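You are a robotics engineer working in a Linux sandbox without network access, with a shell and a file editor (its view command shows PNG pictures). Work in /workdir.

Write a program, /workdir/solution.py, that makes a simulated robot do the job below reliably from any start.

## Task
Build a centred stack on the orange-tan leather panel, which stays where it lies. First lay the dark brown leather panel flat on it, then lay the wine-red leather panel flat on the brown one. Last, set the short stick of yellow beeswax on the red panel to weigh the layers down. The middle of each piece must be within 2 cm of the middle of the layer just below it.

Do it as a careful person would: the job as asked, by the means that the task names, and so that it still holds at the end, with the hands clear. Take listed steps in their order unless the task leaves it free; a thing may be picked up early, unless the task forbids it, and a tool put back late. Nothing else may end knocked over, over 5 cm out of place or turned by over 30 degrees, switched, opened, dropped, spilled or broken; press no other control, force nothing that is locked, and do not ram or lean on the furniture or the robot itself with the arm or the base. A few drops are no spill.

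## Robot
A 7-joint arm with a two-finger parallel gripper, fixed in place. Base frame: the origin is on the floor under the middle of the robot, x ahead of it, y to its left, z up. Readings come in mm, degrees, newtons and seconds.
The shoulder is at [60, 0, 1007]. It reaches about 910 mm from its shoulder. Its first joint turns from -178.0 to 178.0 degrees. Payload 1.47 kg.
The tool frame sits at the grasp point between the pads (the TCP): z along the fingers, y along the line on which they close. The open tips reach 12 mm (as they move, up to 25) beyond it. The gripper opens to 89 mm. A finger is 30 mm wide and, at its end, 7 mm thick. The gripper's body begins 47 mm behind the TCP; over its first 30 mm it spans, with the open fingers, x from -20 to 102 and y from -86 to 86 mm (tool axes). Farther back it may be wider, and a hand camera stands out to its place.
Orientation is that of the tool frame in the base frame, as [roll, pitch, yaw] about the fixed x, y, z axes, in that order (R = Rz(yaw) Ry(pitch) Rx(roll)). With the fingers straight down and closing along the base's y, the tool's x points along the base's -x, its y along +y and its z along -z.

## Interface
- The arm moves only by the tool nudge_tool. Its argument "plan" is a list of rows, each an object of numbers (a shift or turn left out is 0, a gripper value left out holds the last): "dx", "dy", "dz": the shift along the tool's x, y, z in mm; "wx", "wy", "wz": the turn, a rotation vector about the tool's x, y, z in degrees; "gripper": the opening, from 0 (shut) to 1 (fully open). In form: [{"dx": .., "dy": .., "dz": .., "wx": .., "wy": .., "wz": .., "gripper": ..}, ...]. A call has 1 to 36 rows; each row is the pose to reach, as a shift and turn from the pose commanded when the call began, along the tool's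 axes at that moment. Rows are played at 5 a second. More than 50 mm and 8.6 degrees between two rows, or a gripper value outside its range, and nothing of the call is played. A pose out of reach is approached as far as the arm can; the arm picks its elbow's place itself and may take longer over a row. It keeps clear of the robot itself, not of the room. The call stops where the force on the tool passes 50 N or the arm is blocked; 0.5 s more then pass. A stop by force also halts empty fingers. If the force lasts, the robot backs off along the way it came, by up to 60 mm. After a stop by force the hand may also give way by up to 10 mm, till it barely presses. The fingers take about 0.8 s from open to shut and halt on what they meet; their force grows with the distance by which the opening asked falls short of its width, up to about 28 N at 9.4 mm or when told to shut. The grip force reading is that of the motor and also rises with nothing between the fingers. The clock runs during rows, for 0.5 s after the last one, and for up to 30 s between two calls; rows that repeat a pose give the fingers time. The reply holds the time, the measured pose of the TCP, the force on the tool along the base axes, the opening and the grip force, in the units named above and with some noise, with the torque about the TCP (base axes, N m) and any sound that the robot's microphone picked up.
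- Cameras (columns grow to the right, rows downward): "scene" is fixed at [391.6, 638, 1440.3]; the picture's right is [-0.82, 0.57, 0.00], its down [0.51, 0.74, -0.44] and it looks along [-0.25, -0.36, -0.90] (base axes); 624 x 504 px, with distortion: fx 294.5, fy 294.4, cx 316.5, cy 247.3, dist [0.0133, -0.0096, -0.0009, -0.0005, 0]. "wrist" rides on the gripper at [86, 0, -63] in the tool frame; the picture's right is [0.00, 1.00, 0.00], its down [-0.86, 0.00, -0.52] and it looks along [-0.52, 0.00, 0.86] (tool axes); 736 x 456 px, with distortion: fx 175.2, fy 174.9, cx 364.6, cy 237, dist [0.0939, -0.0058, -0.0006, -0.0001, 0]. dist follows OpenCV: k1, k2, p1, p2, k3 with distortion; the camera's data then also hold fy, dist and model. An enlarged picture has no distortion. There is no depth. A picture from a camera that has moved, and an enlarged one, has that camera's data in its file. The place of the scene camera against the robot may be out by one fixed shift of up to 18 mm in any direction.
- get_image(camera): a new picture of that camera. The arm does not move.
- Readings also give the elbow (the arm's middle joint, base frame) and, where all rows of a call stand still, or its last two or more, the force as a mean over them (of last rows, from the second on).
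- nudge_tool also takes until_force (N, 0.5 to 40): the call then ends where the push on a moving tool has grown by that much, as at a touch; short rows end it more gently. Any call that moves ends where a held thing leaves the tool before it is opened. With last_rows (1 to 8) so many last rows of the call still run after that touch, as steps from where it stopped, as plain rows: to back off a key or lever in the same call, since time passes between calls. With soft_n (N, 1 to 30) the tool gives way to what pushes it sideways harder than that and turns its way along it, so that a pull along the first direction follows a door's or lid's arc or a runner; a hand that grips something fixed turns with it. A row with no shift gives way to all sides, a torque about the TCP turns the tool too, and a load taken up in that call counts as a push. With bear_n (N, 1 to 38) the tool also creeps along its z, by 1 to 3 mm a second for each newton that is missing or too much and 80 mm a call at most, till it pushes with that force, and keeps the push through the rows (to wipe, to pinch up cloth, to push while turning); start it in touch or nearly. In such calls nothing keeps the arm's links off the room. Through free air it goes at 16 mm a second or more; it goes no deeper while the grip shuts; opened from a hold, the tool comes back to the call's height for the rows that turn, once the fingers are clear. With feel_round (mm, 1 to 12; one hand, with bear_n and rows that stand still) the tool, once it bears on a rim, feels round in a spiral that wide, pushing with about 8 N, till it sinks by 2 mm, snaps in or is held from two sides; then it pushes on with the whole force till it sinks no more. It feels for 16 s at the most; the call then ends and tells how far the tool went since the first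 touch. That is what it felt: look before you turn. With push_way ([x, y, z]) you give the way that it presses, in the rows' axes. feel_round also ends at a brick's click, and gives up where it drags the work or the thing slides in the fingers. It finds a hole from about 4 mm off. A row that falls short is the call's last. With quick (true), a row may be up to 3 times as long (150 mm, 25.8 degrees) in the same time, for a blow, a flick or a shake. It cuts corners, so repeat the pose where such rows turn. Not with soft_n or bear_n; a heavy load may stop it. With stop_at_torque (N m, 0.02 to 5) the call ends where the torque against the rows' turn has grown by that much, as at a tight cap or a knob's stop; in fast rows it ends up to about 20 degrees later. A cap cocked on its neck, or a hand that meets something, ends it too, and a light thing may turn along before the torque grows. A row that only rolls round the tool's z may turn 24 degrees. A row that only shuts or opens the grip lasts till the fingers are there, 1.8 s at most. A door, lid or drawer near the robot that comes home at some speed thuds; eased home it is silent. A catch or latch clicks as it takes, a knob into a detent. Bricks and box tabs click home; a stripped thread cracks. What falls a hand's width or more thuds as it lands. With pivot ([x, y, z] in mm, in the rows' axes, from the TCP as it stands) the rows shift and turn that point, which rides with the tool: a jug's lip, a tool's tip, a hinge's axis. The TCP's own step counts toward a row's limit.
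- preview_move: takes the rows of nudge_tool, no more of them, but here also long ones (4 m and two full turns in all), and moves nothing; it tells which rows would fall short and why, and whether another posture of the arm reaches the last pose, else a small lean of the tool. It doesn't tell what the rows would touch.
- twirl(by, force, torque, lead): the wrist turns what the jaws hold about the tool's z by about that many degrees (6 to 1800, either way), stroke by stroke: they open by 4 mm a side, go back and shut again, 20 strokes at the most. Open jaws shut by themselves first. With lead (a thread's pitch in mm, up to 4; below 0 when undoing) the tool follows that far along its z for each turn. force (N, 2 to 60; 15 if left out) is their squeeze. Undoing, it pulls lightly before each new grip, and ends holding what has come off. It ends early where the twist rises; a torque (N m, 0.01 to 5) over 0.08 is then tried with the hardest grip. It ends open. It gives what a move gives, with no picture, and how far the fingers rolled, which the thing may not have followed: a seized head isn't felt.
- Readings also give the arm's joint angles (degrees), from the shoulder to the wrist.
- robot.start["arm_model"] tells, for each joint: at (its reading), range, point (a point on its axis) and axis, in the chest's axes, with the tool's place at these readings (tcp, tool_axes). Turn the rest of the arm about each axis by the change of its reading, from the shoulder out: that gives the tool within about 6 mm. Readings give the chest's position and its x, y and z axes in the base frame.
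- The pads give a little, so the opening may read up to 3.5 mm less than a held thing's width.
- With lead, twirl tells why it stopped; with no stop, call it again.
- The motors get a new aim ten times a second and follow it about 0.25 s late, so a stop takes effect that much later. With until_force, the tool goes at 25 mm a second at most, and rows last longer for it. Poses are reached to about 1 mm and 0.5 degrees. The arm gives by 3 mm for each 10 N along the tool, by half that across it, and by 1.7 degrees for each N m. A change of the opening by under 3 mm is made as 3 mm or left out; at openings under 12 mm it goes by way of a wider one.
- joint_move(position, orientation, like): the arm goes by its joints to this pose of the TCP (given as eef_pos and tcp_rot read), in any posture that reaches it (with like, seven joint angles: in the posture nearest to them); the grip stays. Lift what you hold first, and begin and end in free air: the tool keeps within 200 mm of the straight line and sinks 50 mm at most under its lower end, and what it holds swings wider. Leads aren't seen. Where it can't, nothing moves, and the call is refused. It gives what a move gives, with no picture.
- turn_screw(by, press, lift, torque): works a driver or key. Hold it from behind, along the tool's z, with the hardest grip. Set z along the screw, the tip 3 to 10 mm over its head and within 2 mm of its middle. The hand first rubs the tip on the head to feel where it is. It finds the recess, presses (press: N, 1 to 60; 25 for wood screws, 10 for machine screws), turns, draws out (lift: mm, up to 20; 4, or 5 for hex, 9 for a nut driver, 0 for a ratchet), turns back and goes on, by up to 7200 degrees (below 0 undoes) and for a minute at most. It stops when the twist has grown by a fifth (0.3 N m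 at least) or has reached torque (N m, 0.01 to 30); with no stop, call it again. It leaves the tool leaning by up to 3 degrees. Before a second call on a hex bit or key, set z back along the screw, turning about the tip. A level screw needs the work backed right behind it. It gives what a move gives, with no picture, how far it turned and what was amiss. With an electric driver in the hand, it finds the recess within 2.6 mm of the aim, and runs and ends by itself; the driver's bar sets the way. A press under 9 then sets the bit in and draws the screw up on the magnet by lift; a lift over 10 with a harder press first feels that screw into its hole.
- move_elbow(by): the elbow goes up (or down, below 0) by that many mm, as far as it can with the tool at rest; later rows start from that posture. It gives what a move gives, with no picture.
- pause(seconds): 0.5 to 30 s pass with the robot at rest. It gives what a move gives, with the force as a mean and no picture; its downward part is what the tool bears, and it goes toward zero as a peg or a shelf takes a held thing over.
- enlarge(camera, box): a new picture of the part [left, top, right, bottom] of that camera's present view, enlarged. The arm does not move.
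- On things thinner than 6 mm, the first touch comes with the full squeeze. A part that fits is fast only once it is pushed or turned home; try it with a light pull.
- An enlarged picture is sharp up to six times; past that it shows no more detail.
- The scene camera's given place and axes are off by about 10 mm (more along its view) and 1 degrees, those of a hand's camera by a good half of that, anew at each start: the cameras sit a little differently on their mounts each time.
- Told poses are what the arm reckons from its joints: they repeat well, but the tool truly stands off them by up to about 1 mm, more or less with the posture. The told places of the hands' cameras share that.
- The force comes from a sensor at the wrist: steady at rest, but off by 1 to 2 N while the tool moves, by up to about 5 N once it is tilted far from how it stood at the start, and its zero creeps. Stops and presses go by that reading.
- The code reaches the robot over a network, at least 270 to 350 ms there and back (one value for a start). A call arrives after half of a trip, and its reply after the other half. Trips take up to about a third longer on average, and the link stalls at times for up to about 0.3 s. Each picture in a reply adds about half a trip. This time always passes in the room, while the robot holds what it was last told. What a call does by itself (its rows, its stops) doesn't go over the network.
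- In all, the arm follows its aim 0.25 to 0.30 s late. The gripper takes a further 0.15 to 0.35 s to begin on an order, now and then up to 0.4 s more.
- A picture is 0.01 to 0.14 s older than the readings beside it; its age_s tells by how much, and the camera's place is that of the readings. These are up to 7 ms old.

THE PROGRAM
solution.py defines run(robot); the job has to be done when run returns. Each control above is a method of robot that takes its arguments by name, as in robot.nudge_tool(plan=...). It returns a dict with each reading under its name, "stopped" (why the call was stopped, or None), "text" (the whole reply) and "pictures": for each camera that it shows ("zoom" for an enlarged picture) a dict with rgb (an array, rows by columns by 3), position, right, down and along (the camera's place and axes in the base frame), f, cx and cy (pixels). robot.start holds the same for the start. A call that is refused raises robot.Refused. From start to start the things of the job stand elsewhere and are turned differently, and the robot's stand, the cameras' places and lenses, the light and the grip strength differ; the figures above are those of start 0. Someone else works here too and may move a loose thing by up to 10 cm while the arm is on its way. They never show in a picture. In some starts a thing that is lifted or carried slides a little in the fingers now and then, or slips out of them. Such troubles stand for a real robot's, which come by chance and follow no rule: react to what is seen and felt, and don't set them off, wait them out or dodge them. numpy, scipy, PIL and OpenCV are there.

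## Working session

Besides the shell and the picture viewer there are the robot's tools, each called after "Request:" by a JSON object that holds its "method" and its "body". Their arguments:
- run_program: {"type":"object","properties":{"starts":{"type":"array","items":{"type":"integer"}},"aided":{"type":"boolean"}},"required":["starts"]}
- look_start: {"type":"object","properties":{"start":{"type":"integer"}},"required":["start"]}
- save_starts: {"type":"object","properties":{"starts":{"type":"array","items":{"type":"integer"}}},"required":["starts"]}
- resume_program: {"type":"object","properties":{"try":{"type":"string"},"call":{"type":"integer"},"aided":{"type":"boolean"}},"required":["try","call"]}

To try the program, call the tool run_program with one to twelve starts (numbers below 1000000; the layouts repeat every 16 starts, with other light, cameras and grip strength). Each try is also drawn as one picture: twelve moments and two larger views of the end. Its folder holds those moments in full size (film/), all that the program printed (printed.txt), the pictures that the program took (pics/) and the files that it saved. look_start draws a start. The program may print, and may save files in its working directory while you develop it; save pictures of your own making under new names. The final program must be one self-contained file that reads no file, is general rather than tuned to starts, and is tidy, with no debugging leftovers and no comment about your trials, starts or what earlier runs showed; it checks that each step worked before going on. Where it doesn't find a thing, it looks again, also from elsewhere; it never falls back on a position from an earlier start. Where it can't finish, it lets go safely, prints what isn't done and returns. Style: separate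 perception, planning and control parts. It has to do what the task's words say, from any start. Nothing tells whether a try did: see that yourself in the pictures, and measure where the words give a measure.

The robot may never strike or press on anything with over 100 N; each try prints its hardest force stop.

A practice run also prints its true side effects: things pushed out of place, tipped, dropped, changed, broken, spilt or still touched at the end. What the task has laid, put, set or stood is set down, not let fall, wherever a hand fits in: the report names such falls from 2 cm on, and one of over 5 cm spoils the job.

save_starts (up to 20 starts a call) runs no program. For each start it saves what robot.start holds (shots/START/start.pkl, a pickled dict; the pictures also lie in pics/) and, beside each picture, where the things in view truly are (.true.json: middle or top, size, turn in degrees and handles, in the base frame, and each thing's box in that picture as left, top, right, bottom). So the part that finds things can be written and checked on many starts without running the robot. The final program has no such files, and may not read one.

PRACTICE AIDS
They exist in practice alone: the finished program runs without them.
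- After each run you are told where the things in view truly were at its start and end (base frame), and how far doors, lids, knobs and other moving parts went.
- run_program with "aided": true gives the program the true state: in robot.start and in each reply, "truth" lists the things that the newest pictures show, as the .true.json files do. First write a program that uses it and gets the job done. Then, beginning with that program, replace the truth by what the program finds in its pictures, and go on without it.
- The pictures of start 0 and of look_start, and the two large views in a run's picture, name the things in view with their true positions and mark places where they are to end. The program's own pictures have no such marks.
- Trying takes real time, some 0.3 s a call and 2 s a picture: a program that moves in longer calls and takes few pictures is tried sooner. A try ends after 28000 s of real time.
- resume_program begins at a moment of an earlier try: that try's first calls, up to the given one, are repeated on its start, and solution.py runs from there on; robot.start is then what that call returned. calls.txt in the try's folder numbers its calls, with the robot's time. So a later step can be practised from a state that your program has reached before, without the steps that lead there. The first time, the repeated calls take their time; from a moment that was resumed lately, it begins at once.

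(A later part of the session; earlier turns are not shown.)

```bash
    unbuilt = job.unbuilt()
    if unbuilt:
        print("Not done: laying the " + ", the ".join(kind.name for kind in unbuilt) + ".")
        return
    pieces = job.scene.pieces
    for below, kind in zip(LAYERS, LAYERS[1:]):
        print(f"The {kind.name} lies {gap(pieces[kind].base, pieces[below].base):.0f} mm "
              f"off the middle of the {below.name}.")
EOF
sed -i 's/^import itertools/import functools\nimport itertools/' 0_head.py
cd ..; cat > dev/wrap.py <<'EOF'


# ---- dev logging
import pickle as _pk, sys as _sys, time as _time, traceback as _tb
_run=run
def _short(x):
    if isinstance(x,Piece): return f"{x.kind.name[:3]}({x.base[0]:.1f},{x.base[1]:.1f},{x.base[2]:.1f},{x.yaw:.0f})"
    if isinstance(x,Kind): return x.name[:3]
    if isinstance(x,Pose): return f"P({x.position[0]:.0f},{x.position[1]:.0f},{x.position[2]:.0f},{x.yaw:.0f},{x.lean:.0f})"
    if isinstance(x,Grip): return f"G(t{x.turn} s{x.span} a{x.ahead:.1f} b{x.aside} o{x.opening} l{x.lean})"
    if isinstance(x,View): return 'view'
    if isinstance(x,(list,tuple)): return '['+','.join(map(_short,x[:4]))+']'
    if isinstance(x,float): return f"{x:.1f}"
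    return str(x)
def run(robot):
    log=open('log.txt','w'); views=[]; st={'d':0,'t':0,'job':None}
    def P(*a): print('  '*st['d']+' '.join(map(str,a)),file=log,flush=True)
    def trace(cls,names):
        for n in names:
            def mk(f,n):
                def g(self,*a,**k):
                    if cls is Job: st['job']=self
                    P('>',n,*map(_short,a)); st['d']+=1
                    try: r=f(self,*a,**k)
                    finally: st['d']-=1
                    if r is not None or cls is Job:
                        j=st['job']; P('<',n,_short(r),f"t={st['t']} tips={np.round(j.arm.tips,1).tolist()} w={j.arm.opening}", *( [_short(p) for p in j.scene.pieces.values()]+[j.map_is_stale] if n in('survey','inspect','search','approach','sight_target') else []), _short(j.held[1]) if j.held and n in('sight_target','hover') else '')
                    return r
                return g
            setattr(cls,n,mk(getattr(cls,n),n))
    trace(Job,['survey','feel_for_table','search','inspect','approach','pick','grasp','sight_target','deliver','hover','carry_to','let_go_here','slide_clear','map_table'])
    trace(Arm,['touch_down'])
    class R:
        Refused=robot.Refused; start=robot.start
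        def __getattr__(s,n):
            def f(**k):
                try: r=getattr(robot,n)(**k)
                except robot.Refused as e: P('REFUSED',n,e); raise
                st['t']=r.get('t',st['t'])
                if n=='preview_move' and r.get('would fall short'): P('PREVIEW',r['text'][:200])
                if 'out of reach' in r['text'] or (r.get('stopped') and 'as much as was asked' not in r['stopped']): P('NOTE',n,(r.get('stopped') or r['text'].split('out of reach')[1])[:160],r.get('joint angles'))
                if 'sound' in r['text'] or 'thud' in r['text']: P('SOUND',[l for l in r['text'].split('\n') if 'sound' in l or 'thud' in l])
                if n=='get_image' and k['camera']=='wrist':
                    j=st['job']; tr=r.get('truth') or []
                    views.append(dict(pic=r['pictures']['wrist'],pose=(j.arm.pose.position,j.arm.pose.yaw,j.arm.pose.lean),w=j.arm.opening,truth=tr,mount=j.scene.mount,t=st['t']))
                    P('look',len(views)-1,'q',[round(q) for q in j.arm.joints],*[(t['name'][0],*map(int,t['centre']),int(t['yaw']))+((t['tilt'],) if t['tilt'] else ()) for t in tr if 'panel' in t['name'] and t['yaw'] not in(-137,178) or 'wax' in t['name']])
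                return r
            return f
    try: _run(R())
    finally:
        j=st['job']; _pk.dump((views,j.scene.clutter and j.scene.clutter.heights),open('views.pkl','wb'))
EOF
cat > build.sh <<'EOF'
#!/bin/bash
cd /workdir; cat src/0_head.py src/1_perception.py src/2_planning.py src/3_control.py src/4_job.py > dev/sol.py
if [ "$1" = dev ]; then cat dev/sol.py dev/wrap.py > solution.py; else cp dev/sol.py solution.py; fi
python3 -c "import runpy; runpy.run_path('solution.py')"; wc -l solution.py
EOF
chmod +x build.sh; ./build.sh dev; python3 dev/t2.py | awk 'NR%1==0' | tr -d "'()," | sed 's/np.float64//' | paste - - | cut -c1-120
```

```text
1392 solution.pyTraceback (most recent call last):
  File "/workdir/dev/t2.py", line 15, in <module>
    im=v['pic']['rgb'][:,:,::-1].copy(); mm=np.dstack([w.match(WAX)*255,w.open_sight*90,w.match(WAX)*255]).astype('u1')
                                                       ^^^^^^^
AttributeError: 'View' object has no attribute 'match'
```

```bash
cd /workdir; ls; cat build.sh; wc -l src/*.py dev/*.py; cat src/0_head.py src/1_perception.py
```

```text
build.sh
dev
pics
runs
shots
solution.py
src
start0
#!/bin/bash
cd /workdir; cat src/0_head.py src/1_perception.py src/2_planning.py src/3_control.py src/4_job.py > dev/sol.py
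if [ "$1" = dev ]; then cat dev/sol.py dev/wrap.py > solution.py; else cp dev/sol.py solution.py; fi
python3 -c "import runpy; runpy.run_path('solution.py')"; wc -l solution.py
   138 src/0_head.py
   423 src/1_perception.py
   230 src/2_planning.py
   120 src/3_control.py
   430 src/4_job.py
   117 dev/aided.py
    31 dev/base.py
    33 dev/col.py
    15 dev/look1.py
  1341 dev/sol.py
    30 dev/t1.py
    18 dev/t2.py
    51 dev/wrap.py
  2977 total
"""Stack the brown and the red leather panel on the orange one and weigh them down with the wax.

Perception finds the pieces by colour and outline in the hand camera's pictures, calibrates that
camera on them and maps the clutter. Planning picks a grip, a lean of the hand and a low route that
are within reach and clear of the clutter. Control plays the moves and stops them by touch.
Lengths are in mm and angles in degrees, in the base frame unless said otherwise.
"""
import functools
import itertools
from dataclasses import dataclass, replace

import cv2
import numpy as np
from scipy.optimize import least_squares
from scipy.spatial.transform import Rotation

# ======================================================================================
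# The things, the hand and their geometry
# ======================================================================================

UP = np.array([0.0, 0.0, 1.0])
USUAL_TABLE_HEIGHT = 760.0   # for the first looks only; the table is then felt for
FULL_OPENING = 89.0


@dataclass(frozen=True)
class Kind:
    """A piece's size and its colour against the white cloth (hue in degrees, red at 0)."""
    name: str
    length: float
    width: float
    height: float
    hue: tuple
    saturation: float
    brightness: tuple

    @property
    def flat(self):
        return self.height < 6


ORANGE = Kind("orange panel", 130, 66, 3, (20.5, 34), 0.56, (0.12, 1.3))
BROWN = Kind("brown panel", 130, 66, 3, (7.5, 21), 0.38, (0.06, 0.62))
RED = Kind("red panel", 130, 66, 3, (-11, 7.5), 0.45, (0.08, 0.68))
WAX = Kind("beeswax", 60, 40, 20, (35, 68), 0.2, (0.3, 2.0))
LAYERS = (ORANGE, BROWN, RED, WAX)


def wrap(angle, period=360.0):
    return (angle + period / 2) % period - period / 2


def heading(yaw):
    return np.array([np.cos(np.radians(yaw)), np.sin(np.radians(yaw)), 0.0])


def gap(a, b):
    """Level distance between two points."""
    return float(np.hypot(a[0] - b[0], a[1] - b[1]))


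@dataclass(frozen=True, eq=False)
class Piece:
    """A piece lying level: the middle of its underside and the direction of its length."""
    kind: Kind
    base: np.ndarray
    yaw: float

    def points(self, along, across, up=0.0):
        along, across, up = (np.asarray(v, float)[..., None] for v in (along, across, up))
        return self.base + along * heading(self.yaw) + across * heading(self.yaw + 90) + up * UP

    def corners(self, margin=0.0):
        a, b = self.kind.length / 2 + margin, self.kind.width / 2 + margin
        return self.points(*np.array(list(itertools.product((-a, a), (-b, b), (0, self.kind.height)))).T)

    def grid(self, step, margin=0.0, up=0.0):
        a, b = self.kind.length / 2 + margin, self.kind.width / 2 + margin
        along, across = np.meshgrid(np.linspace(-a, a, int(2 * a / step) + 2),
                                    np.linspace(-b, b, int(2 * b / step) + 2))
        return self.points(along.ravel(), across.ravel(), up)

    def outside_by(self, points):
        """How far the points lie outside the outline, seen from above (below 0: inside)."""
        offset = points - self.base
        return np.maximum(np.abs(offset @ heading(self.yaw)) - self.kind.length / 2,
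                          np.abs(offset @ heading(self.yaw + 90)) - self.kind.width / 2)

    def at_height(self, z):
        return replace(self, base=np.array([self.base[0], self.base[1], z]))

    @property
    def top(self):
        return self.base[2] + self.kind.height


def tip_reach(opening):
    """How far the finger tips stand beyond the TCP; they swing forward as they close."""
    return np.sqrt(55.0 ** 2 - (opening / 2 - 8.5) ** 2) - 29.6


@dataclass(frozen=True, eq=False)
class Pose:
    """A pose of the TCP. The fingers point down, close on a level line and lean towards yaw."""
    position: np.ndarray
    yaw: float
    lean: float

    @property
    def axes(self):
        ahead, side = heading(self.yaw), heading(self.yaw - 90)
        c, s = np.cos(np.radians(self.lean)), np.sin(np.radians(self.lean))
        return np.column_stack([c * ahead + s * UP, side, s * ahead - c * UP])

    def tips(self, opening):
        """The point midway between the lowest spots of the two finger tips."""
        corner = -13.0 * np.clip(self.lean / 6, -1, 1)
        return self.position + self.axes @ [corner, 0.0, tip_reach(opening)]

    def shifted(self, shift):
        return replace(self, position=self.position + shift)

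    @staticmethod
    def with_tips_at(point, yaw, lean, opening):
        return Pose(point - Pose(np.zeros(3), yaw, lean).tips(opening), yaw, lean)


def hand_parts(opening):
    """Corner points, in the tool frame, of convex parts that cover the fingers and the palm."""
    inner, end = opening / 2, tip_reach(opening)
    finger = [(inner, end), (inner + 7, end), (inner + 14, end - 8), (inner + 14, end - 44), (inner, end - 44)]
    links = [(inner, end - 40), (inner + 18, end - 42), (inner + 46, end - 75), (12, -62)]
    parts = [[(x, side * y, z) for x in (-16, 16) for y, z in outline]
             for outline in (finger, links) for side in (-1, 1)]
    parts.append(list(itertools.product((-22, 22), (-52, 52), (-44, -80))))
    return [np.array(part, float) for part in parts]


# ======================================================================================
# Perception
# ======================================================================================

def ramp(values, at, width):
    return np.clip((values - at) / width + 0.5, 0, 1)


def cloth_colour(rgb):
    """The colour of the white table cloth: the brightest large, nearly grey area."""
    pixels = cv2.resize(rgb, None, fx=0.25, fy=0.25, interpolation=cv2.INTER_AREA).reshape(-1, 3)
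    greyish = pixels[np.ptp(pixels, axis=1) < 0.3 * pixels.max(axis=1)]
    if len(greyish) < 50:
        greyish = pixels
    light = greyish.sum(axis=1)
    return np.maximum(np.median(greyish[light >= 0.8 * np.percentile(light, 96)], axis=0), 1.0)


class View:
    """One white-balanced picture with its camera and, for the hand camera, the hand in it."""

    def __init__(self, picture, hand=None, opening=None, mount=np.zeros(6)):
        rgb = cv2.GaussianBlur(picture["rgb"].astype(np.float32), (0, 0), 0.7)
        hsv = cv2.cvtColor((rgb / cloth_colour(rgb)).astype(np.float32), cv2.COLOR_RGB2HSV)
        self.hue, self.saturation, self.brightness = wrap(hsv[..., 0]), hsv[..., 1], hsv[..., 2]
        self.lens = np.array([[picture["f"], 0, picture["cx"]],
                              [0, picture.get("fy", picture["f"]), picture["cy"]], [0, 0, 1.0]])
        self.distortion = np.array(picture.get("dist", np.zeros(5)), float)
        self.told_origin = np.array(picture["position"], float)
        self.told_axes = np.column_stack([picture[key] for key in ("right", "down", "along")])
        self.hand, self.opening = hand, opening
        self.set_mount(mount)

    def camera(self, mount):
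        """The camera's origin and axes when it sits off its told place by mount (shift, turn)."""
        turn = Rotation.from_rotvec(mount[3:], degrees=True).as_matrix()
        return self.told_origin + self.told_axes @ mount[:3], self.told_axes @ turn

    def set_mount(self, mount):
        self.origin, self.axes = self.camera(mount)
        parts = [] if self.hand is None else hand_parts(self.opening)
        hand = self.silhouette([self.hand.position + part @ self.hand.axes.T for part in parts])
        self.open_sight = 1 - cv2.dilate(hand, np.ones((9, 9), np.uint8))

    def project(self, points):
        local = ((points - self.origin) @ self.axes).astype(np.float32)
        depth = np.maximum(local[..., 2], 1e-3)
        x, y = np.clip(local[..., 0] / depth, -2.5, 2.5), np.clip(local[..., 1] / depth, -2.5, 2.5)
        k1, k2, p1, p2, _ = self.distortion.astype(np.float32)
        r2 = x * x + y * y
        bulge = 1 + np.minimum(r2, 5) * (k1 + k2 * np.minimum(r2, 5))
        u = self.lens[0, 2] + self.lens[0, 0] * (x * bulge + 2 * p1 * x * y + p2 * (r2 + 2 * x * x))
        v = self.lens[1, 2] + self.lens[1, 1] * (y * bulge + 2 * p2 * x * y + p1 * (r2 + 2 * y * y))
        return u.astype(np.float32), v.astype(np.float32)

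    def sample(self, points, *images):
        """The images' values where the points (rows by columns by 3) show; 0 outside the picture."""
        u, v = self.project(points)
        return [cv2.remap(image.astype(np.float32), u, v, cv2.INTER_LINEAR) for image in images]

    def silhouette(self, bodies):
        """Mask of the pixels that the convex bodies, each given by its corners, cover."""
        mask = np.zeros(self.hue.shape, np.uint8)
        for corners in bodies:
            corners = corners[(corners - self.origin) @ self.axes[:, 2] > 5]
            if len(corners) >= 3:
                outline = cv2.convexHull(np.column_stack(self.project(corners)))
                cv2.fillConvexPoly(mask, np.round(outline).astype(np.int32), 1)
        return mask

    def sight(self, in_front):
        """Mask of the pixels that neither the hand nor the given pieces cover."""
        return self.open_sight * (1 - self.silhouette([piece.corners(2.5) for piece in in_front]))

    def hue_match(self, kind):
        return ramp(self.hue, kind.hue[0], 3) * ramp(-self.hue, -kind.hue[1], 3)

    def evidence(self, kind):
        """For each pixel 1 if it has the kind's colour, -1 if not, and 0 if it can't be told."""
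        match = (self.hue_match(kind) * ramp(self.saturation, kind.saturation, 0.1)
                 * ramp(self.brightness, kind.brightness[0], 0.05)
                 * ramp(-self.brightness, -kind.brightness[1], 0.1))
        against = ramp(self.brightness, 0.08, 0.04)
        if not kind.flat:
            glare = ramp(self.brightness, 0.9, 0.1)
            shaded_side = (np.abs(self.hue - 35) < 12) & (self.saturation > 0.45)
            against = against * (1 - 0.9 * glare) * ~shaded_side
        return match - (1 - match) * against

    def bare(self):
        """Mask of the pixels that show the cloth."""
        return (self.saturation < 0.18) & (self.brightness > 0.5)

    def wooden(self):
        """Mask of the pixels with the colour of the wooden tools, which are what stands tall."""
        wood = (self.hue > 14) & (self.hue < 42) & (self.saturation > 0.22) & (self.brightness > 0.1)
        return cv2.morphologyEx(wood.astype(np.uint8), cv2.MORPH_CLOSE, np.ones((5, 5), np.uint8))


def level_grid(centre, radius, step, z):
    """Points of a level square grid; rows go with y and columns with x."""
    ticks = np.arange(-radius, radius + step / 2, step)
    x, y = np.meshgrid(centre[0] + ticks, centre[1] + ticks)
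    return np.dstack([x, y, np.full_like(x, z)])


@dataclass(eq=False)
class Sighting:
    """A piece as fitted in one view."""
    piece: Piece
    view: View
    shown: float        # the share of its outline's area that shows its colour
    contradicted: float  # the share that is in sight but shows another colour
    edges: np.ndarray   # measured points on its edges
    sides: np.ndarray   # the side (0 to 3) of each of these

    @property
    def score(self):
        return self.shown - self.contradicted

    @property
    def pinned(self):
        """Whether edges of both directions were seen, so that the whole pose is measured."""
        return min(np.sum(self.sides % 2 == 0), np.sum(self.sides % 2 == 1)) >= 4

    @property
    def strong(self):
        return self.pinned and self.score > 0.55 and self.contradicted < 0.15


def edge_errors(piece, points, sides):
    """How far the points lie outside the sides that they belong to (side 0 faces along yaw)."""
    normals = np.radians(piece.yaw + 90.0 * sides)
    offset = points - piece.base
    half = np.where(sides % 2 == 0, piece.kind.length, piece.kind.width) / 2
    return offset[:, 0] * np.cos(normals) + offset[:, 1] * np.sin(normals) - half


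def best_outline(view, kind, evidence, near, z):
    """The pose near a point whose silhouette covers the most evidence for the kind."""
    step, size = (2.0, 40) if kind.flat else (1.0, 62)
    level = z + kind.height / 2
    grid = level_grid(near, (2 * size + 4) * step, step, level)
    flat_evidence, = view.sample(grid, evidence)
    best = (-np.inf, None)
    for yaw in range(0, 180, 4):
        corners = Piece(kind, np.array([near[0], near[1], z]), yaw).corners()
        if kind.flat:
            corners[:, 2] = level
        rays = corners - view.origin
        shadow = view.origin + rays * (level - view.origin[2]) / rays[:, 2:]
        outline = cv2.convexHull(((shadow[:, :2] - near[:2]) / step + size).astype(np.float32))
        stencil = np.zeros((2 * size + 1, 2 * size + 1), np.float32)
        cv2.fillConvexPoly(stencil, np.round(outline * 16).astype(np.int32), 1.0, shift=4)
        _, score, _, (column, row) = cv2.minMaxLoc(cv2.matchTemplate(flat_evidence, stencil, cv2.TM_CCORR))
        if score > best[0]:
            x, y, _ = grid[row + size, column + size]
            best = (score, Piece(kind, np.array([x, y, z]), float(yaw)))
    return best[1]


def measure_edges(view, piece, tint, sight, depth):
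    """Points where the piece's tint ends, sought up to depth to either side of its outline."""
    kind, points, sides = piece.kind, [], []
    across = np.arange(-depth - 2, depth + 2.01, 0.25)
    for side in range(4):
        normal, tangent = heading(piece.yaw + 90 * side), heading(piece.yaw + 90 * side + 90)
        out, span = (kind.length, kind.width) if side % 2 == 0 else (kind.width, kind.length)
        middle = piece.base + normal * out / 2
        if kind.flat or (view.origin - middle) @ normal < 0:
            middle = middle + UP * kind.height
        inset = 9 if kind.flat else 5
        stations = middle + np.arange(inset - span / 2, span / 2 - inset + 0.1, 2.0)[:, None] * tangent
        profiles, seen = view.sample(stations[:, None] + across[:, None] * normal, tint, sight)
        for station, profile, clear in zip(stations, profiles, seen.min(axis=1) > 0.99):
            inside = profile[:8].mean() if kind.flat else profile.max()
            above = np.flatnonzero(profile > inside / 2)
            if clear and inside > 0.03 and above[-1] < len(across) - 5:
                last = above[-1]
                share = (profile[last] - inside / 2) / (profile[last] - profile[last + 1])
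                points.append(station + (across[last] + 0.25 * share) * normal)
                sides.append(side)
    return np.array(points).reshape(-1, 3), np.array(sides, int)


def fit_edges(piece, points, sides):
    """The piece shifted and turned onto the edge points; blur may move all edges alike."""
    def posed(x):
        return replace(piece, base=piece.base + [x[0], x[1], 0], yaw=piece.yaw + x[2])

    def errors(x):
        return np.concatenate([edge_errors(posed(x), points, sides) - x[3], x * [0.05, 0.05, 0.05, 0.5]])

    return posed(least_squares(errors, np.zeros(4), loss="soft_l1", f_scale=0.5).x)


def shares(view, piece, evidence):
    """The shares of the piece's top that speak for it and against it."""
    inside, = view.sample(piece.grid(2.0, -2.0, piece.kind.height)[None], evidence)
    return float(np.mean(inside > 0.2)), float(np.mean(inside < -0.2))


def find(view, kind, z, around, radius, in_front=(), expected=None):
    """The best sighting of a kind lying at height z within radius of a point, or None.

    Where the view leaves the pose open, the expected one is preferred.
    """
    sight = view.sight(in_front)
    evidence = view.evidence(kind) * sight
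    tint = view.hue_match(kind) * np.minimum(view.saturation * view.brightness, 1.0 if kind.flat else 0.4)

    def fitted(piece):
        for depth in (6.0, 3.0):
            points, sides = measure_edges(view, piece, tint, sight, depth)
            piece = fit_edges(piece, points, sides)
        return Sighting(piece, view, *shares(view, piece, evidence), points, sides)

    grid = level_grid(around, radius, 3.0, z + kind.height)
    coloured = cv2.morphologyEx((view.sample(grid, evidence)[0] > 0.2).astype(np.uint8), cv2.MORPH_OPEN,
                                np.ones((2, 2), np.uint8))
    _, _, stats, middles = cv2.connectedComponentsWithStats(coloured)
    areas = stats[1:, cv2.CC_STAT_AREA] * 9.0 / (kind.length * kind.width)
    ranked = []
    for patch in [i for i in np.argsort(-areas) if 0.04 < areas[i] < 3.5][:4]:
        column, row = np.round(middles[patch + 1]).astype(int)
        ranked.append((1.0, fitted(best_outline(view, kind, evidence, grid[row, column], z))))
    if expected is not None:
        ranked.append((1.1, fitted(expected)))
    ranked = [(favour * s.score, s) for favour, s in ranked
              if s.shown > 0.04 and s.contradicted < 0.3 * s.shown and spill(view, s.piece, evidence) < 0.3]
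    return max(ranked, key=lambda entry: entry[0])[1] if ranked else None


def is_missing(view, piece, in_front=()):
    """Whether the view shows that the piece is not where it is thought to be."""
    shown, contradicted = shares(view, piece, view.evidence(piece.kind) * view.sight(in_front))
    in_sight, _ = shares(view, piece, view.sight(in_front))
    if piece.kind.flat:
        return contradicted > 0.06 + 0.5 * shown
    return in_sight > 0.5 and shown < 0.03


def spill(view, piece, evidence):
    """The share of a band round the piece's silhouette that has its colour too."""
    band = view.silhouette([piece.corners(14)]) > view.silhouette([piece.corners(5)])
    return float(np.mean(evidence[band] > 0.2)) if band.any() else 1.0


def calibrate(sightings):
    """How the hand camera sits off its told place, from panels that several views show."""
    groups = []
    for sighting in sightings:
        same = [g for g in groups if g[0].piece.kind == sighting.piece.kind
                and gap(g[0].piece.base, sighting.piece.base) < 22]
        if same:
            same[0].append(sighting)
        else:
            groups.append([sighting])

    def errors(x):
        found = [x[:7] / [12, 12, 12, 1.2, 1.2, 1.2, 2]]
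        for group, (dx, dy, turn) in zip(groups, x[7:].reshape(-1, 3)):
            first = group[0].piece
            for s in group:
                origin, axes = s.view.camera(x[:6])
                rays = (s.edges - s.view.origin) @ s.view.axes @ axes.T
                points = origin + rays * (s.piece.top - origin[2]) / rays[:, 2:]
                yaw = s.piece.yaw + wrap(first.yaw + turn - s.piece.yaw, 180)
                posed = Piece(first.kind, first.base + [dx, dy, 0], yaw)
                found.append(edge_errors(posed, points, s.sides) - x[6])
        return np.concatenate(found)

    x = np.zeros(7 + 3 * len(groups))
    for loss in ("soft_l1", "cauchy"):
        x = least_squares(errors, x, loss=loss, f_scale=0.7, x_scale="jac").x
    return x[:6], float(np.median(np.abs(errors(x))))


def most_seen(sightings):
    """Of sightings of one kind from several views, the best one at the place with the most support."""
    def support(sighting):
        return sum(s.score for s in sightings if gap(s.piece.base, sighting.piece.base) < 25), sighting.score

    return max(sightings, key=support, default=None)


class Clutter:
    """Heights over the table of all that is not a piece, carved from views from several sides."""
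    RADIUS, STEP = 440.0, 2.0
    LOW = 8.0   # the height given to whatever is neither bare cloth nor a tall tool

    def __init__(self, views, pieces, centre, table):
        self.corner = centre[:2] - self.RADIUS
        grid = level_grid(centre, self.RADIUS, self.STEP, table)
        covers = [view.silhouette([piece.corners(3.0) for piece in pieces]) for view in views]
        bare = np.any([view.sample(grid, np.maximum(view.bare(), cover) * view.open_sight)[0] > 0.5
                       for view, cover in zip(views, covers)], axis=0)
        self.top = self.table_top(bare)
        woods = [view.wooden() * (1 - cover) for view, cover in zip(views, covers)]
        tall = self.carve(views, woods, grid, self.top & ~bare)
        self.heights = np.maximum(tall, np.where(bare, 0, self.LOW)).astype(np.float32)
        self.grown = {}
        self.tools = []
        count, labels = cv2.connectedComponents((tall > 0).astype(np.uint8))
        for cells in (labels == label for label in range(1, count)):
            rim = cv2.convexHull(grid[cells][:, :2].astype(np.float32))[:, 0]
            self.tools.append(np.array([[x, y, table + z] for x, y in rim for z in (0, tall[cells].max())]))

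    @staticmethod
    def table_top(bare):
        """Mask of the table: the convex outline of the largest bare area."""
        solid = cv2.morphologyEx(bare.astype(np.uint8), cv2.MORPH_OPEN, np.ones((5, 5), np.uint8))
        patches, _ = cv2.findContours(solid, cv2.RETR_EXTERNAL, cv2.CHAIN_APPROX_SIMPLE)
        top = np.zeros(bare.shape, np.uint8)
        if patches:
            cv2.fillConvexPoly(top, cv2.convexHull(max(patches, key=cv2.contourArea)), 1)
        return top > 0

    @staticmethod
    def carve(views, woods, grid, footing):
        """Heights of the columns that rise from the footing and look wooden in the views."""
        tall = np.zeros(footing.shape, np.float32)
        kernel = np.ones((3, 3), np.uint8)
        standing = footing.astype(np.uint8)
        for height in np.arange(20.0, 110.0, 5.0):
            votes, vetoes = np.zeros_like(tall), np.zeros_like(tall)
            for view, wood in zip(views, woods):
                is_wood, seen = view.sample(grid + UP * height, wood, view.open_sight)
                votes += (seen > 0.5) & (is_wood > 0.3)
                vetoes += (seen > 0.5) & (is_wood <= 0.3)
            solid = ((votes >= 2) & (vetoes <= votes / 5)).astype(np.uint8) & cv2.dilate(standing, kernel)
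            solid = cv2.morphologyEx(solid, cv2.MORPH_OPEN, kernel)
            tall[solid > 0] = height + 4
            standing = standing | solid if height < 30 else solid
            if not standing.any():
                break
        return tall

    def cells(self, points):
        cells = np.round((points[..., :2] - self.corner) / self.STEP).astype(int)
        cells = np.clip(cells, 0, len(self.heights) - 1)
        return cells[..., 1], cells[..., 0]

    def on_table(self, points):
        return self.top[self.cells(points)]

    def height(self, points, margin=0.0):
        """The greatest height over the table within margin of each point."""
        if margin not in self.grown:
            size = 2 * int(round(margin / self.STEP)) + 1
            self.grown[margin] = cv2.dilate(self.heights, cv2.getStructuringElement(cv2.MORPH_ELLIPSE, (size, size)))
        return self.grown[margin][self.cells(points)]

    def is_outdated(self, view, pieces, around):
        """Whether the view shows a wooden tool, near the given point, where the map has none."""
        known = view.silhouette(self.tools + [piece.corners(6.0) for piece in pieces])
        fresh = view.wooden() * (view.brightness > 0.4) * view.open_sight
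        fresh = fresh * (1 - cv2.dilate(known, np.ones((15, 15), np.uint8)))
        grid = level_grid(around, 200.0, self.STEP, around[2])
        found = ((view.sample(grid, fresh)[0] > 0.5) & self.on_table(grid)).astype(np.uint8)
        return bool(cv2.erode(found, np.ones((8, 8), np.uint8)).any())


class Scene:
    """What is known of the table: its height, the clutter and the pieces."""

    def __init__(self):
        self.table = USUAL_TABLE_HEIGHT
        self.mount = np.zeros(6)
        self.clutter = None
        self.pieces = {}   # by kind, in the order in which they were laid: later ones lie on top

    def others(self, kind):
        return [piece for piece in self.pieces.values() if piece.kind != kind]

    def laid_after(self, kind):
        order = list(self.pieces)
        return [self.pieces[later] for later in order[order.index(kind) + 1:]]

    def lying_on(self, kind):
        """The pieces that lie, wholly or partly, on the given one."""
        below = self.pieces[kind]
        return [piece for piece in self.laid_after(kind) if np.any(below.outside_by(piece.grid(4.0)) < -3)]

    def settled(self, piece):
        """The piece at the height of what lies under its middle."""
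        later = self.laid_after(piece.kind) if piece.kind in self.pieces else []
        under = [other.top for other in self.others(piece.kind)
                 if other not in later and other.kind.flat and other.outside_by(piece.base) < 0]
        return piece.at_height(max(under, default=self.table))

    def note(self, piece):
        self.pieces[piece.kind] = self.settled(piece)

    def lay(self, piece):
        self.pieces.pop(piece.kind, None)
        self.note(piece)

    def in_front_of(self, kind, held=None):
        covers = [piece for piece in self.others(kind) if not piece.kind.flat] + self.lying_on(kind)
        return covers + ([] if held is None else [held])

    def track(self, view, kind, held=None, radius=200.0):
        """A sighting of a known piece at or near its last place, or None."""
        last = self.pieces[kind]
        return find(view, kind, last.base[2], last.base, radius, self.in_front_of(kind, held), last)

    def has_moved(self, view, kind, held=None, by=6.0):
        """Whether a view that may show only a part of the piece speaks against its last place."""
        last, sighting = self.pieces[kind], self.track(view, kind, held)
        if sighting is None:
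            return is_missing(view, last, self.in_front_of(kind, held))
        return gap(sighting.piece.base, last.base) > by or abs(wrap(sighting.piece.yaw - last.yaw, 180)) > by

    def height(self, points, margin, without):
        """The greatest height within margin of each point, leaving out the kinds given."""
        height = self.table + self.clutter.height(points, margin)
        for piece in self.pieces.values():
            if piece.kind not in without:
                height = np.where(piece.outside_by(points) < margin, np.maximum(height, piece.top), height)
        return height
```

```bash
cd /workdir; cat src/2_planning.py src/3_control.py
```

```text
# ======================================================================================
# Planning
# ======================================================================================

SAFE_HEIGHT = 125.0   # of the finger tips over the table, for free travel


class Reach:
    """Where the arm can take the hand, judged by the distance from its shoulder to its wrist."""

    def __init__(self, start):
        model = start["arm_model"]
        shoulder, elbow, wrist = (np.array(model["point"][joint], float) for joint in (1, 3, 4))
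        self.shoulder = np.array(start["chest position"], float) + shoulder
        self.limit = np.linalg.norm(elbow - shoulder) + np.linalg.norm(wrist - elbow) - 5
        hand = np.array(model["tcp"], float) - wrist
        self.hand_length = abs(hand @ model["axis"][6])
        self.wrist_offset = np.sqrt(hand @ hand - self.hand_length ** 2)

    def azimuth(self, point):
        return np.degrees(np.arctan2(point[1] - self.shoulder[1], point[0] - self.shoulder[0]))

    def twist(self, pose):
        """How far the hand is turned from having its camera on the far side of the arm."""
        return wrap(pose.yaw - self.azimuth(pose.position))

    def stretch(self, pose):
        along = pose.axes[:, 2]
        root = pose.position - self.hand_length * along - self.shoulder
        return np.hypot(np.linalg.norm(root - (root @ along) * along) - self.wrist_offset, root @ along)

    def strain(self, pose):
        """A cost for postures near the arm's limits; infinite beyond them."""
        stretch, twist = self.stretch(pose), abs(self.twist(pose))
        if not 220 < stretch < self.limit or twist > 130:
            return np.inf
        return (twist / 110) ** 4 + max(0.0, stretch - self.limit + 15) / 12 + max(0.0, 300 - stretch) / 30

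    def brought_in(self, pose, spare=0.0):
        """The pose, shifted towards the shoulder as far as the arm needs."""
        inward = -heading(self.azimuth(pose.position))
        for _ in range(300):
            if self.stretch(pose) <= self.limit - spare:
                break
            pose = pose.shifted(inward)
        return pose

    def viewpoint(self, tips, twist, lean):
        """A comfortable pose with the finger tips as near to the given point as may be."""
        azimuth = self.azimuth(tips)
        pose = self.brought_in(Pose.with_tips_at(tips, azimuth + twist, lean, FULL_OPENING), 20)
        while self.stretch(pose) < 330:
            pose = pose.shifted(5 * heading(azimuth))
        return pose

    def views_round(self, centre):
        """Poses from which the hand camera sees a point of the table from six sides."""
        azimuth = self.azimuth(centre)
        return [self.viewpoint(centre + offset * heading(azimuth + twist) + UP * 180, twist, lean)
                for twist, offset, lean in ((0, 40, 5), (70, 40, 5), (70, -200, 28),
                                            (0, -200, 28), (-70, -200, 28), (-70, 40, 5))]

    def line(self, start, end, step=40.0, start_twist=None):
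        """Poses along the straight way, turning the way round that the last joint allows."""
        twist = self.twist(start) if start_twist is None else start_twist
        turn = self.twist(end) - twist + wrap(self.azimuth(end.position) - self.azimuth(start.position))
        shift, tilt = end.position - start.position, end.lean - start.lean
        count = int(max(1, np.ceil(np.linalg.norm(shift) / step), np.ceil(np.hypot(turn, tilt) / 7)))
        return [Pose(start.position + shift * share, start.yaw + turn * share, start.lean + tilt * share)
                for share in np.arange(1, count + 1) / count]


@dataclass(frozen=True)
class Grip:
    """How a piece is taken. The hand keeps its lean till it lets go, so the piece stays level."""
    turn: float      # the hand's yaw less the piece's
    span: float      # the piece's size between the pads
    ahead: float     # of the finger tips from the piece's middle, along the hand's yaw
    aside: float     # the same to the hand's left, for a tight gap on one side
    rise: float      # of the finger tips over the piece's underside
    opening: float
    lean: float

    def pose(self, piece, opening):
        yaw = piece.yaw + self.turn
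        tips = piece.base + self.ahead * heading(yaw) + self.aside * heading(yaw + 90) + self.rise * UP
        return Pose.with_tips_at(tips, yaw, self.lean, opening)

    def piece_at(self, pose, kind):
        """Where the piece is while the hand holds it at the pose."""
        return Piece(kind, pose.tips(self.span) - self.ahead * heading(pose.yaw) - self.rise * UP,
                     pose.yaw - self.turn)


@functools.lru_cache(maxsize=None)
def hand_points(opening):
    """Points, in the tool frame, on those faces of the hand that can meet things from above."""
    inner, end = opening / 2, tip_reach(opening)
    profile = ((inner, end, 15), (inner + 3.5, end, 15), (inner + 7, end, 15), (inner + 14, end - 8, 9),
               (inner + 18, end - 44, 15), (inner + 33, end - 60, 8), (inner + 44, end - 75, 8))
    points = [(x, side * y, z) for y, z, half in profile for side in (-1, 1) for x in np.linspace(-half, half, 5)]
    points += itertools.product((-20, 0, 20), (-50, -25, 0, 25, 50), (-47,))
    points += itertools.product((70, 86, 102), (-16, 0, 16), (-47,))
    return np.array(points, float)


def hand_at(pose, opening):
    return pose.position + hand_points(opening) @ pose.axes.T


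def crowding(scene, points, kind, weights=((0, 8.0), (2, 3.0), (4, 1.0), (8, 0.4))):
    """A cost for points that lie in or near anything but the given piece."""
    cost = 0.0
    for margin, weight in weights:
        hits = scene.height(points, margin, (kind,)) > points[:, 2] + 1.5
        cost += weight * (hits.any() + 2 * hits.mean())
    return cost


def grips_for(kind, ahead, lean):
    """The ways to take a piece at a given spot and lean, each with a cost for its tightness."""
    if kind.flat:
        for turn, (play, aside) in itertools.product(
                (0, 180), ((5, 0), (4, 0), (3, 0), (4.5, 1.5), (4.5, -1.5))):
            yield 0.35 * (5 - play + abs(aside)) ** 2, Grip(turn, kind.width, ahead, aside, 0.0,
                                                            kind.width + 2 * play, lean)
    else:
        for turn, play in itertools.product((0, 90, 180, 270), (11, 8, 5)):
            span = kind.length if turn % 180 else kind.width
            yield (11 - play) / 4 + (turn % 180) / 90, Grip(turn, span, ahead, 0.0, 4.0, span + 2 * play, lean)


def best_setting(scene, reach, grip, goal):
    """The cheapest way to set a gripped piece down with its middle at the goal: cost and piece."""
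    best = (np.inf, None)
    held = replace(grip, aside=0.0)
    for turn in sorted(range(-180, 180, 10), key=lambda t: abs(wrap(t, 180))):
        skew = abs(wrap(turn, 180))
        cost = (4 * (skew > 0) + skew / 8) if goal.kind.flat else skew / 90
        piece = replace(goal, yaw=goal.yaw + turn)
        pose = held.pose(piece, grip.span)
        if cost < best[0]:
            cost += reach.strain(pose)
        if cost < best[0]:
            points = np.vstack([hand_at(pose, grip.span + 8), piece.grid(8.0, -2.0)])
            cost += crowding(scene, points, goal.kind, ((0, 20.0), (4, 1.0)))
        if cost < best[0]:
            best = (cost, piece)
    return best


def best_grip(scene, reach, piece, goal, failed=()):
    """The cheapest grip that both takes the piece and sets it at the goal, or None."""
    kind, best = piece.kind, (np.inf, None)
    spots = range(-40, 41, 10) if kind.flat else (0,)
    for base_cost, ahead, lean in sorted(((abs(a) / 20) ** 2 + abs(a) / 25 + lean / 7, a, lean)
                                         for a in spots for lean in range(0, 41, 4)):
        settings = {}
        for cost, grip in grips_for(kind, ahead, lean):
            pose = grip.pose(piece, grip.opening)
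            cost += base_cost + reach.strain(pose)
            cost += 5 * sum(gap(pose.tips(grip.opening), tips) < 15 and abs(wrap(pose.yaw - yaw, 180)) < 20
                            for tips, yaw in failed)
            if cost < best[0]:
                cost += crowding(scene, hand_at(pose, grip.opening), kind)
            if cost < best[0]:
                if grip.span not in settings:
                    settings[grip.span] = best_setting(scene, reach, grip, goal)[0]
                cost += settings[grip.span]
            if cost < best[0]:
                best = (cost, grip)
    return best[1]


def carry_route(scene, reach, grip, kind, start, end, lowest):
    """Poses that lift the piece at start and carry it, low and over bare cloth, to above end."""
    def level(pose):
        return pose.shifted(UP * (scene.table + grip.rise - pose.tips(grip.span)[2]))

    start, end = level(start), level(end)
    shift = end.position - start.position
    sideways = heading(np.degrees(np.arctan2(shift[1], shift[0])) + 90)
    straight = reach.line(start, end, 10.0)
    best = (np.inf, None)
    for detour in (0, 50, -50, 100, -100, 160, -160):
        via = straight[(len(straight) - 1) // 2].shifted(detour * sideways)
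        legs = reach.line(start, via, 25.0) + reach.line(via, end, 25.0) if detour else reach.line(start, end, 25.0)
        poses = [reach.brought_in(pose) for pose in [start] + legs]
        pieces = [grip.piece_at(pose, kind) for pose in poses]
        points = np.vstack([hand_at(pose, grip.span) for pose in poses] + [piece.grid(12.0) for piece in pieces])
        height = max(lowest, np.max(scene.height(points, 14, (kind,)) - points[:, 2]) + 14)
        middles = np.array([piece.base for piece in pieces])
        cost = (height + 0.04 * abs(detour) + 25 * np.mean(scene.clutter.height(middles, 40) > 0)
                + 200 * np.mean(~scene.clutter.on_table(middles)))
        if cost < best[0]:
            best = (cost, [reach.brought_in(pose.shifted(UP * height)) for pose in poses])
    return best[1]


def free_place(scene, reach, piece, sliding=False):
    """The piece at the nearest bare spot that leaves room for the fingers, or None.

    With sliding, the straight way there has to be free as well.
    """
    def blocked(at, margin):
        points = at.grid(8.0)
        return np.mean(scene.height(points, margin, (piece.kind,)) > scene.table + 1)

    piece = piece.at_height(scene.table)
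    for distance, direction in itertools.product(range(20, 300, 20), range(0, 360, 20)):
        shift = distance * heading(direction)
        there = replace(piece, base=piece.base + shift)
        if not 380 < gap(there.base, reach.shoulder) < 680 or blocked(there, 20) > 0:
            continue
        on_the_way = (replace(piece, base=piece.base + shift * share) for share in np.linspace(0.1, 0.9, 9))
        if not sliding or all(blocked(at, 0) <= blocked(piece, 0) + 0.01 for at in on_the_way):
            return there
    return None


def touch_spot(scene, reach, centre):
    """The point of bare cloth near the centre with the most room round it."""
    points = level_grid(centre, 240.0, 12.0, scene.table).reshape(-1, 3)
    room = sum(scene.height(points, margin, ()) <= scene.table for margin in (14, 20, 40, 60))
    room = room + 2 * (scene.height(points, 110, ()) < scene.table + 45) * (room > 1)
    from_shoulder = np.linalg.norm((points - reach.shoulder)[:, :2], axis=1)
    room = room * ((from_shoulder > 400) & (from_shoulder < 680))
    return points[np.argmax(room - np.linalg.norm(points - centre, axis=1) / 500)]


# ======================================================================================
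# Control
# ======================================================================================

class Stuck(Exception):
    """The job can't go on."""


class Arm:
    """Moves of the hand in the base frame, on top of the robot's calls."""
    ROWS_PER_CALL = 22

    def __init__(self, robot):
        self.robot = robot
        self.reach = Reach(robot.start)
        self.read(robot.start)

    def read(self, reply):
        self.axes = Rotation.from_euler("xyz", reply["tcp_rot"], degrees=True).as_matrix()
        x_axis = self.axes[:, 0]
        self.pose = Pose(np.array(reply["eef_pos"], float), np.degrees(np.arctan2(x_axis[1], x_axis[0])),
                         np.degrees(np.arcsin(x_axis[2])))
        self.opening = reply["width"]
        self.joints = reply["joint angles"]
        self.stopped = reply["stopped"]

    @property
    def tips(self):
        return self.pose.tips(self.opening)

    def holds(self, span):
        return -6 < self.opening - span < 4

    def look(self, mount):
        return View(self.robot.get_image(camera="wrist")["pictures"]["wrist"], self.pose, self.opening, mount)

    def overlook(self):
        return View(self.robot.get_image(camera="scene")["pictures"]["scene"])

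    def row(self, pose, opening=None):
        shift = self.axes.T @ (pose.position - self.pose.position)
        turn = Rotation.from_matrix(self.axes.T @ pose.axes).as_rotvec(degrees=True)
        row = dict(zip(("dx", "dy", "dz", "wx", "wy", "wz"), map(float, (*shift, *turn))))
        if opening is not None:
            row["gripper"] = float(np.clip(opening / FULL_OPENING, 0, 1))
        return row

    def line_to(self, pose, step=40.0):
        last_joint = self.joints[6]
        twist = wrap(self.reach.twist(self.pose) + last_joint) - last_joint
        return self.reach.line(self.pose, pose, step, twist)

    def follow(self, poses, opening=None, **options):
        """Plays the poses; tells whether the hand got to the last one without a stop."""
        for first in range(0, len(poses), self.ROWS_PER_CALL):
            part = poses[first:first + self.ROWS_PER_CALL]
            self.read(self.robot.nudge_tool(plan=[self.row(pose, opening) for pose in part], **options))
            if self.stopped or not self.is_at(part[-1]):
                return False
        return True

    def is_at(self, pose):
        return np.linalg.norm(pose.position - self.pose.position) < 4.5 and abs(wrap(pose.yaw - self.pose.yaw)) < 3

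    def can_follow(self, poses):
        picked = np.unique(np.linspace(0, len(poses) - 1, 30).round().astype(int))
        return not self.robot.preview_move(plan=[self.row(poses[i]) for i in picked]).get("would fall short")

    def move(self, pose, opening=None, step=40.0, **options):
        return self.follow(self.line_to(pose, step), opening, **options)

    def rise_to(self, z, opening=None):
        """Takes the finger tips up to a height, if they are lower."""
        missing = z - self.tips[2]
        if missing > 2:
            first = self.pose.shifted(UP * min(missing, 40.0))
            last = self.reach.brought_in(self.pose.shifted(UP * missing))
            self.follow(self.line_to(self.reach.brought_in(first), 20.0)
                        + self.reach.line(self.reach.brought_in(first), last), opening)

    def swing(self, pose):
        """Goes to a pose high in free air by the joints, ending with the elbow up."""
        like = [self.reach.azimuth(pose.position), 20, 0, 100, 0, 60, -self.reach.twist(pose)]
        angles = Rotation.from_matrix(pose.axes).as_euler("xyz", degrees=True)
        try:
            self.read(self.robot.joint_move(position=pose.position.tolist(), orientation=angles.tolist(),
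                                            like=[float(angle) for angle in like]))
        except self.robot.Refused:
            return self.move(pose)
        return self.is_at(pose)

    def set_opening(self, opening):
        self.follow([self.pose] * 2, opening)

    def lower_gently(self, pose, opening=None):
        """Goes down to a pose, ready to stop at a touch; tells whether it got there."""
        return any(self.move(pose, opening, step=5.0, until_force=4) for _ in range(2))

    def touch_down(self, pose):
        """Goes down towards a pose until something bears the hand; tells whether anything does."""
        for _ in range(4):
            before = self.pose.position[2]
            if self.move(pose, step=2.0, until_force=2.5) or not self.stopped:
                return False
            if before - self.pose.position[2] < 1.0:
                break
        return True

    def pinch(self, span, press):
        """Shuts the fingers on a piece, drawing the hand back as their tips swing forward."""
        start, rows = self.pose, []
        steps = np.arange(self.opening - 4.0, span + 2.0, -4.0)
        for width, asked in [(width, width) for width in steps] + [(span, span - 11.0)]:
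            back = max(0.0, tip_reach(width) - tip_reach(self.opening) - press)
            pose = start.shifted(-back * start.axes[:, 2])
            rows += [self.row(pose, asked), self.row(pose, asked)]
        self.read(self.robot.nudge_tool(plan=rows + rows[-1:]))
        return self.holds(span)
```

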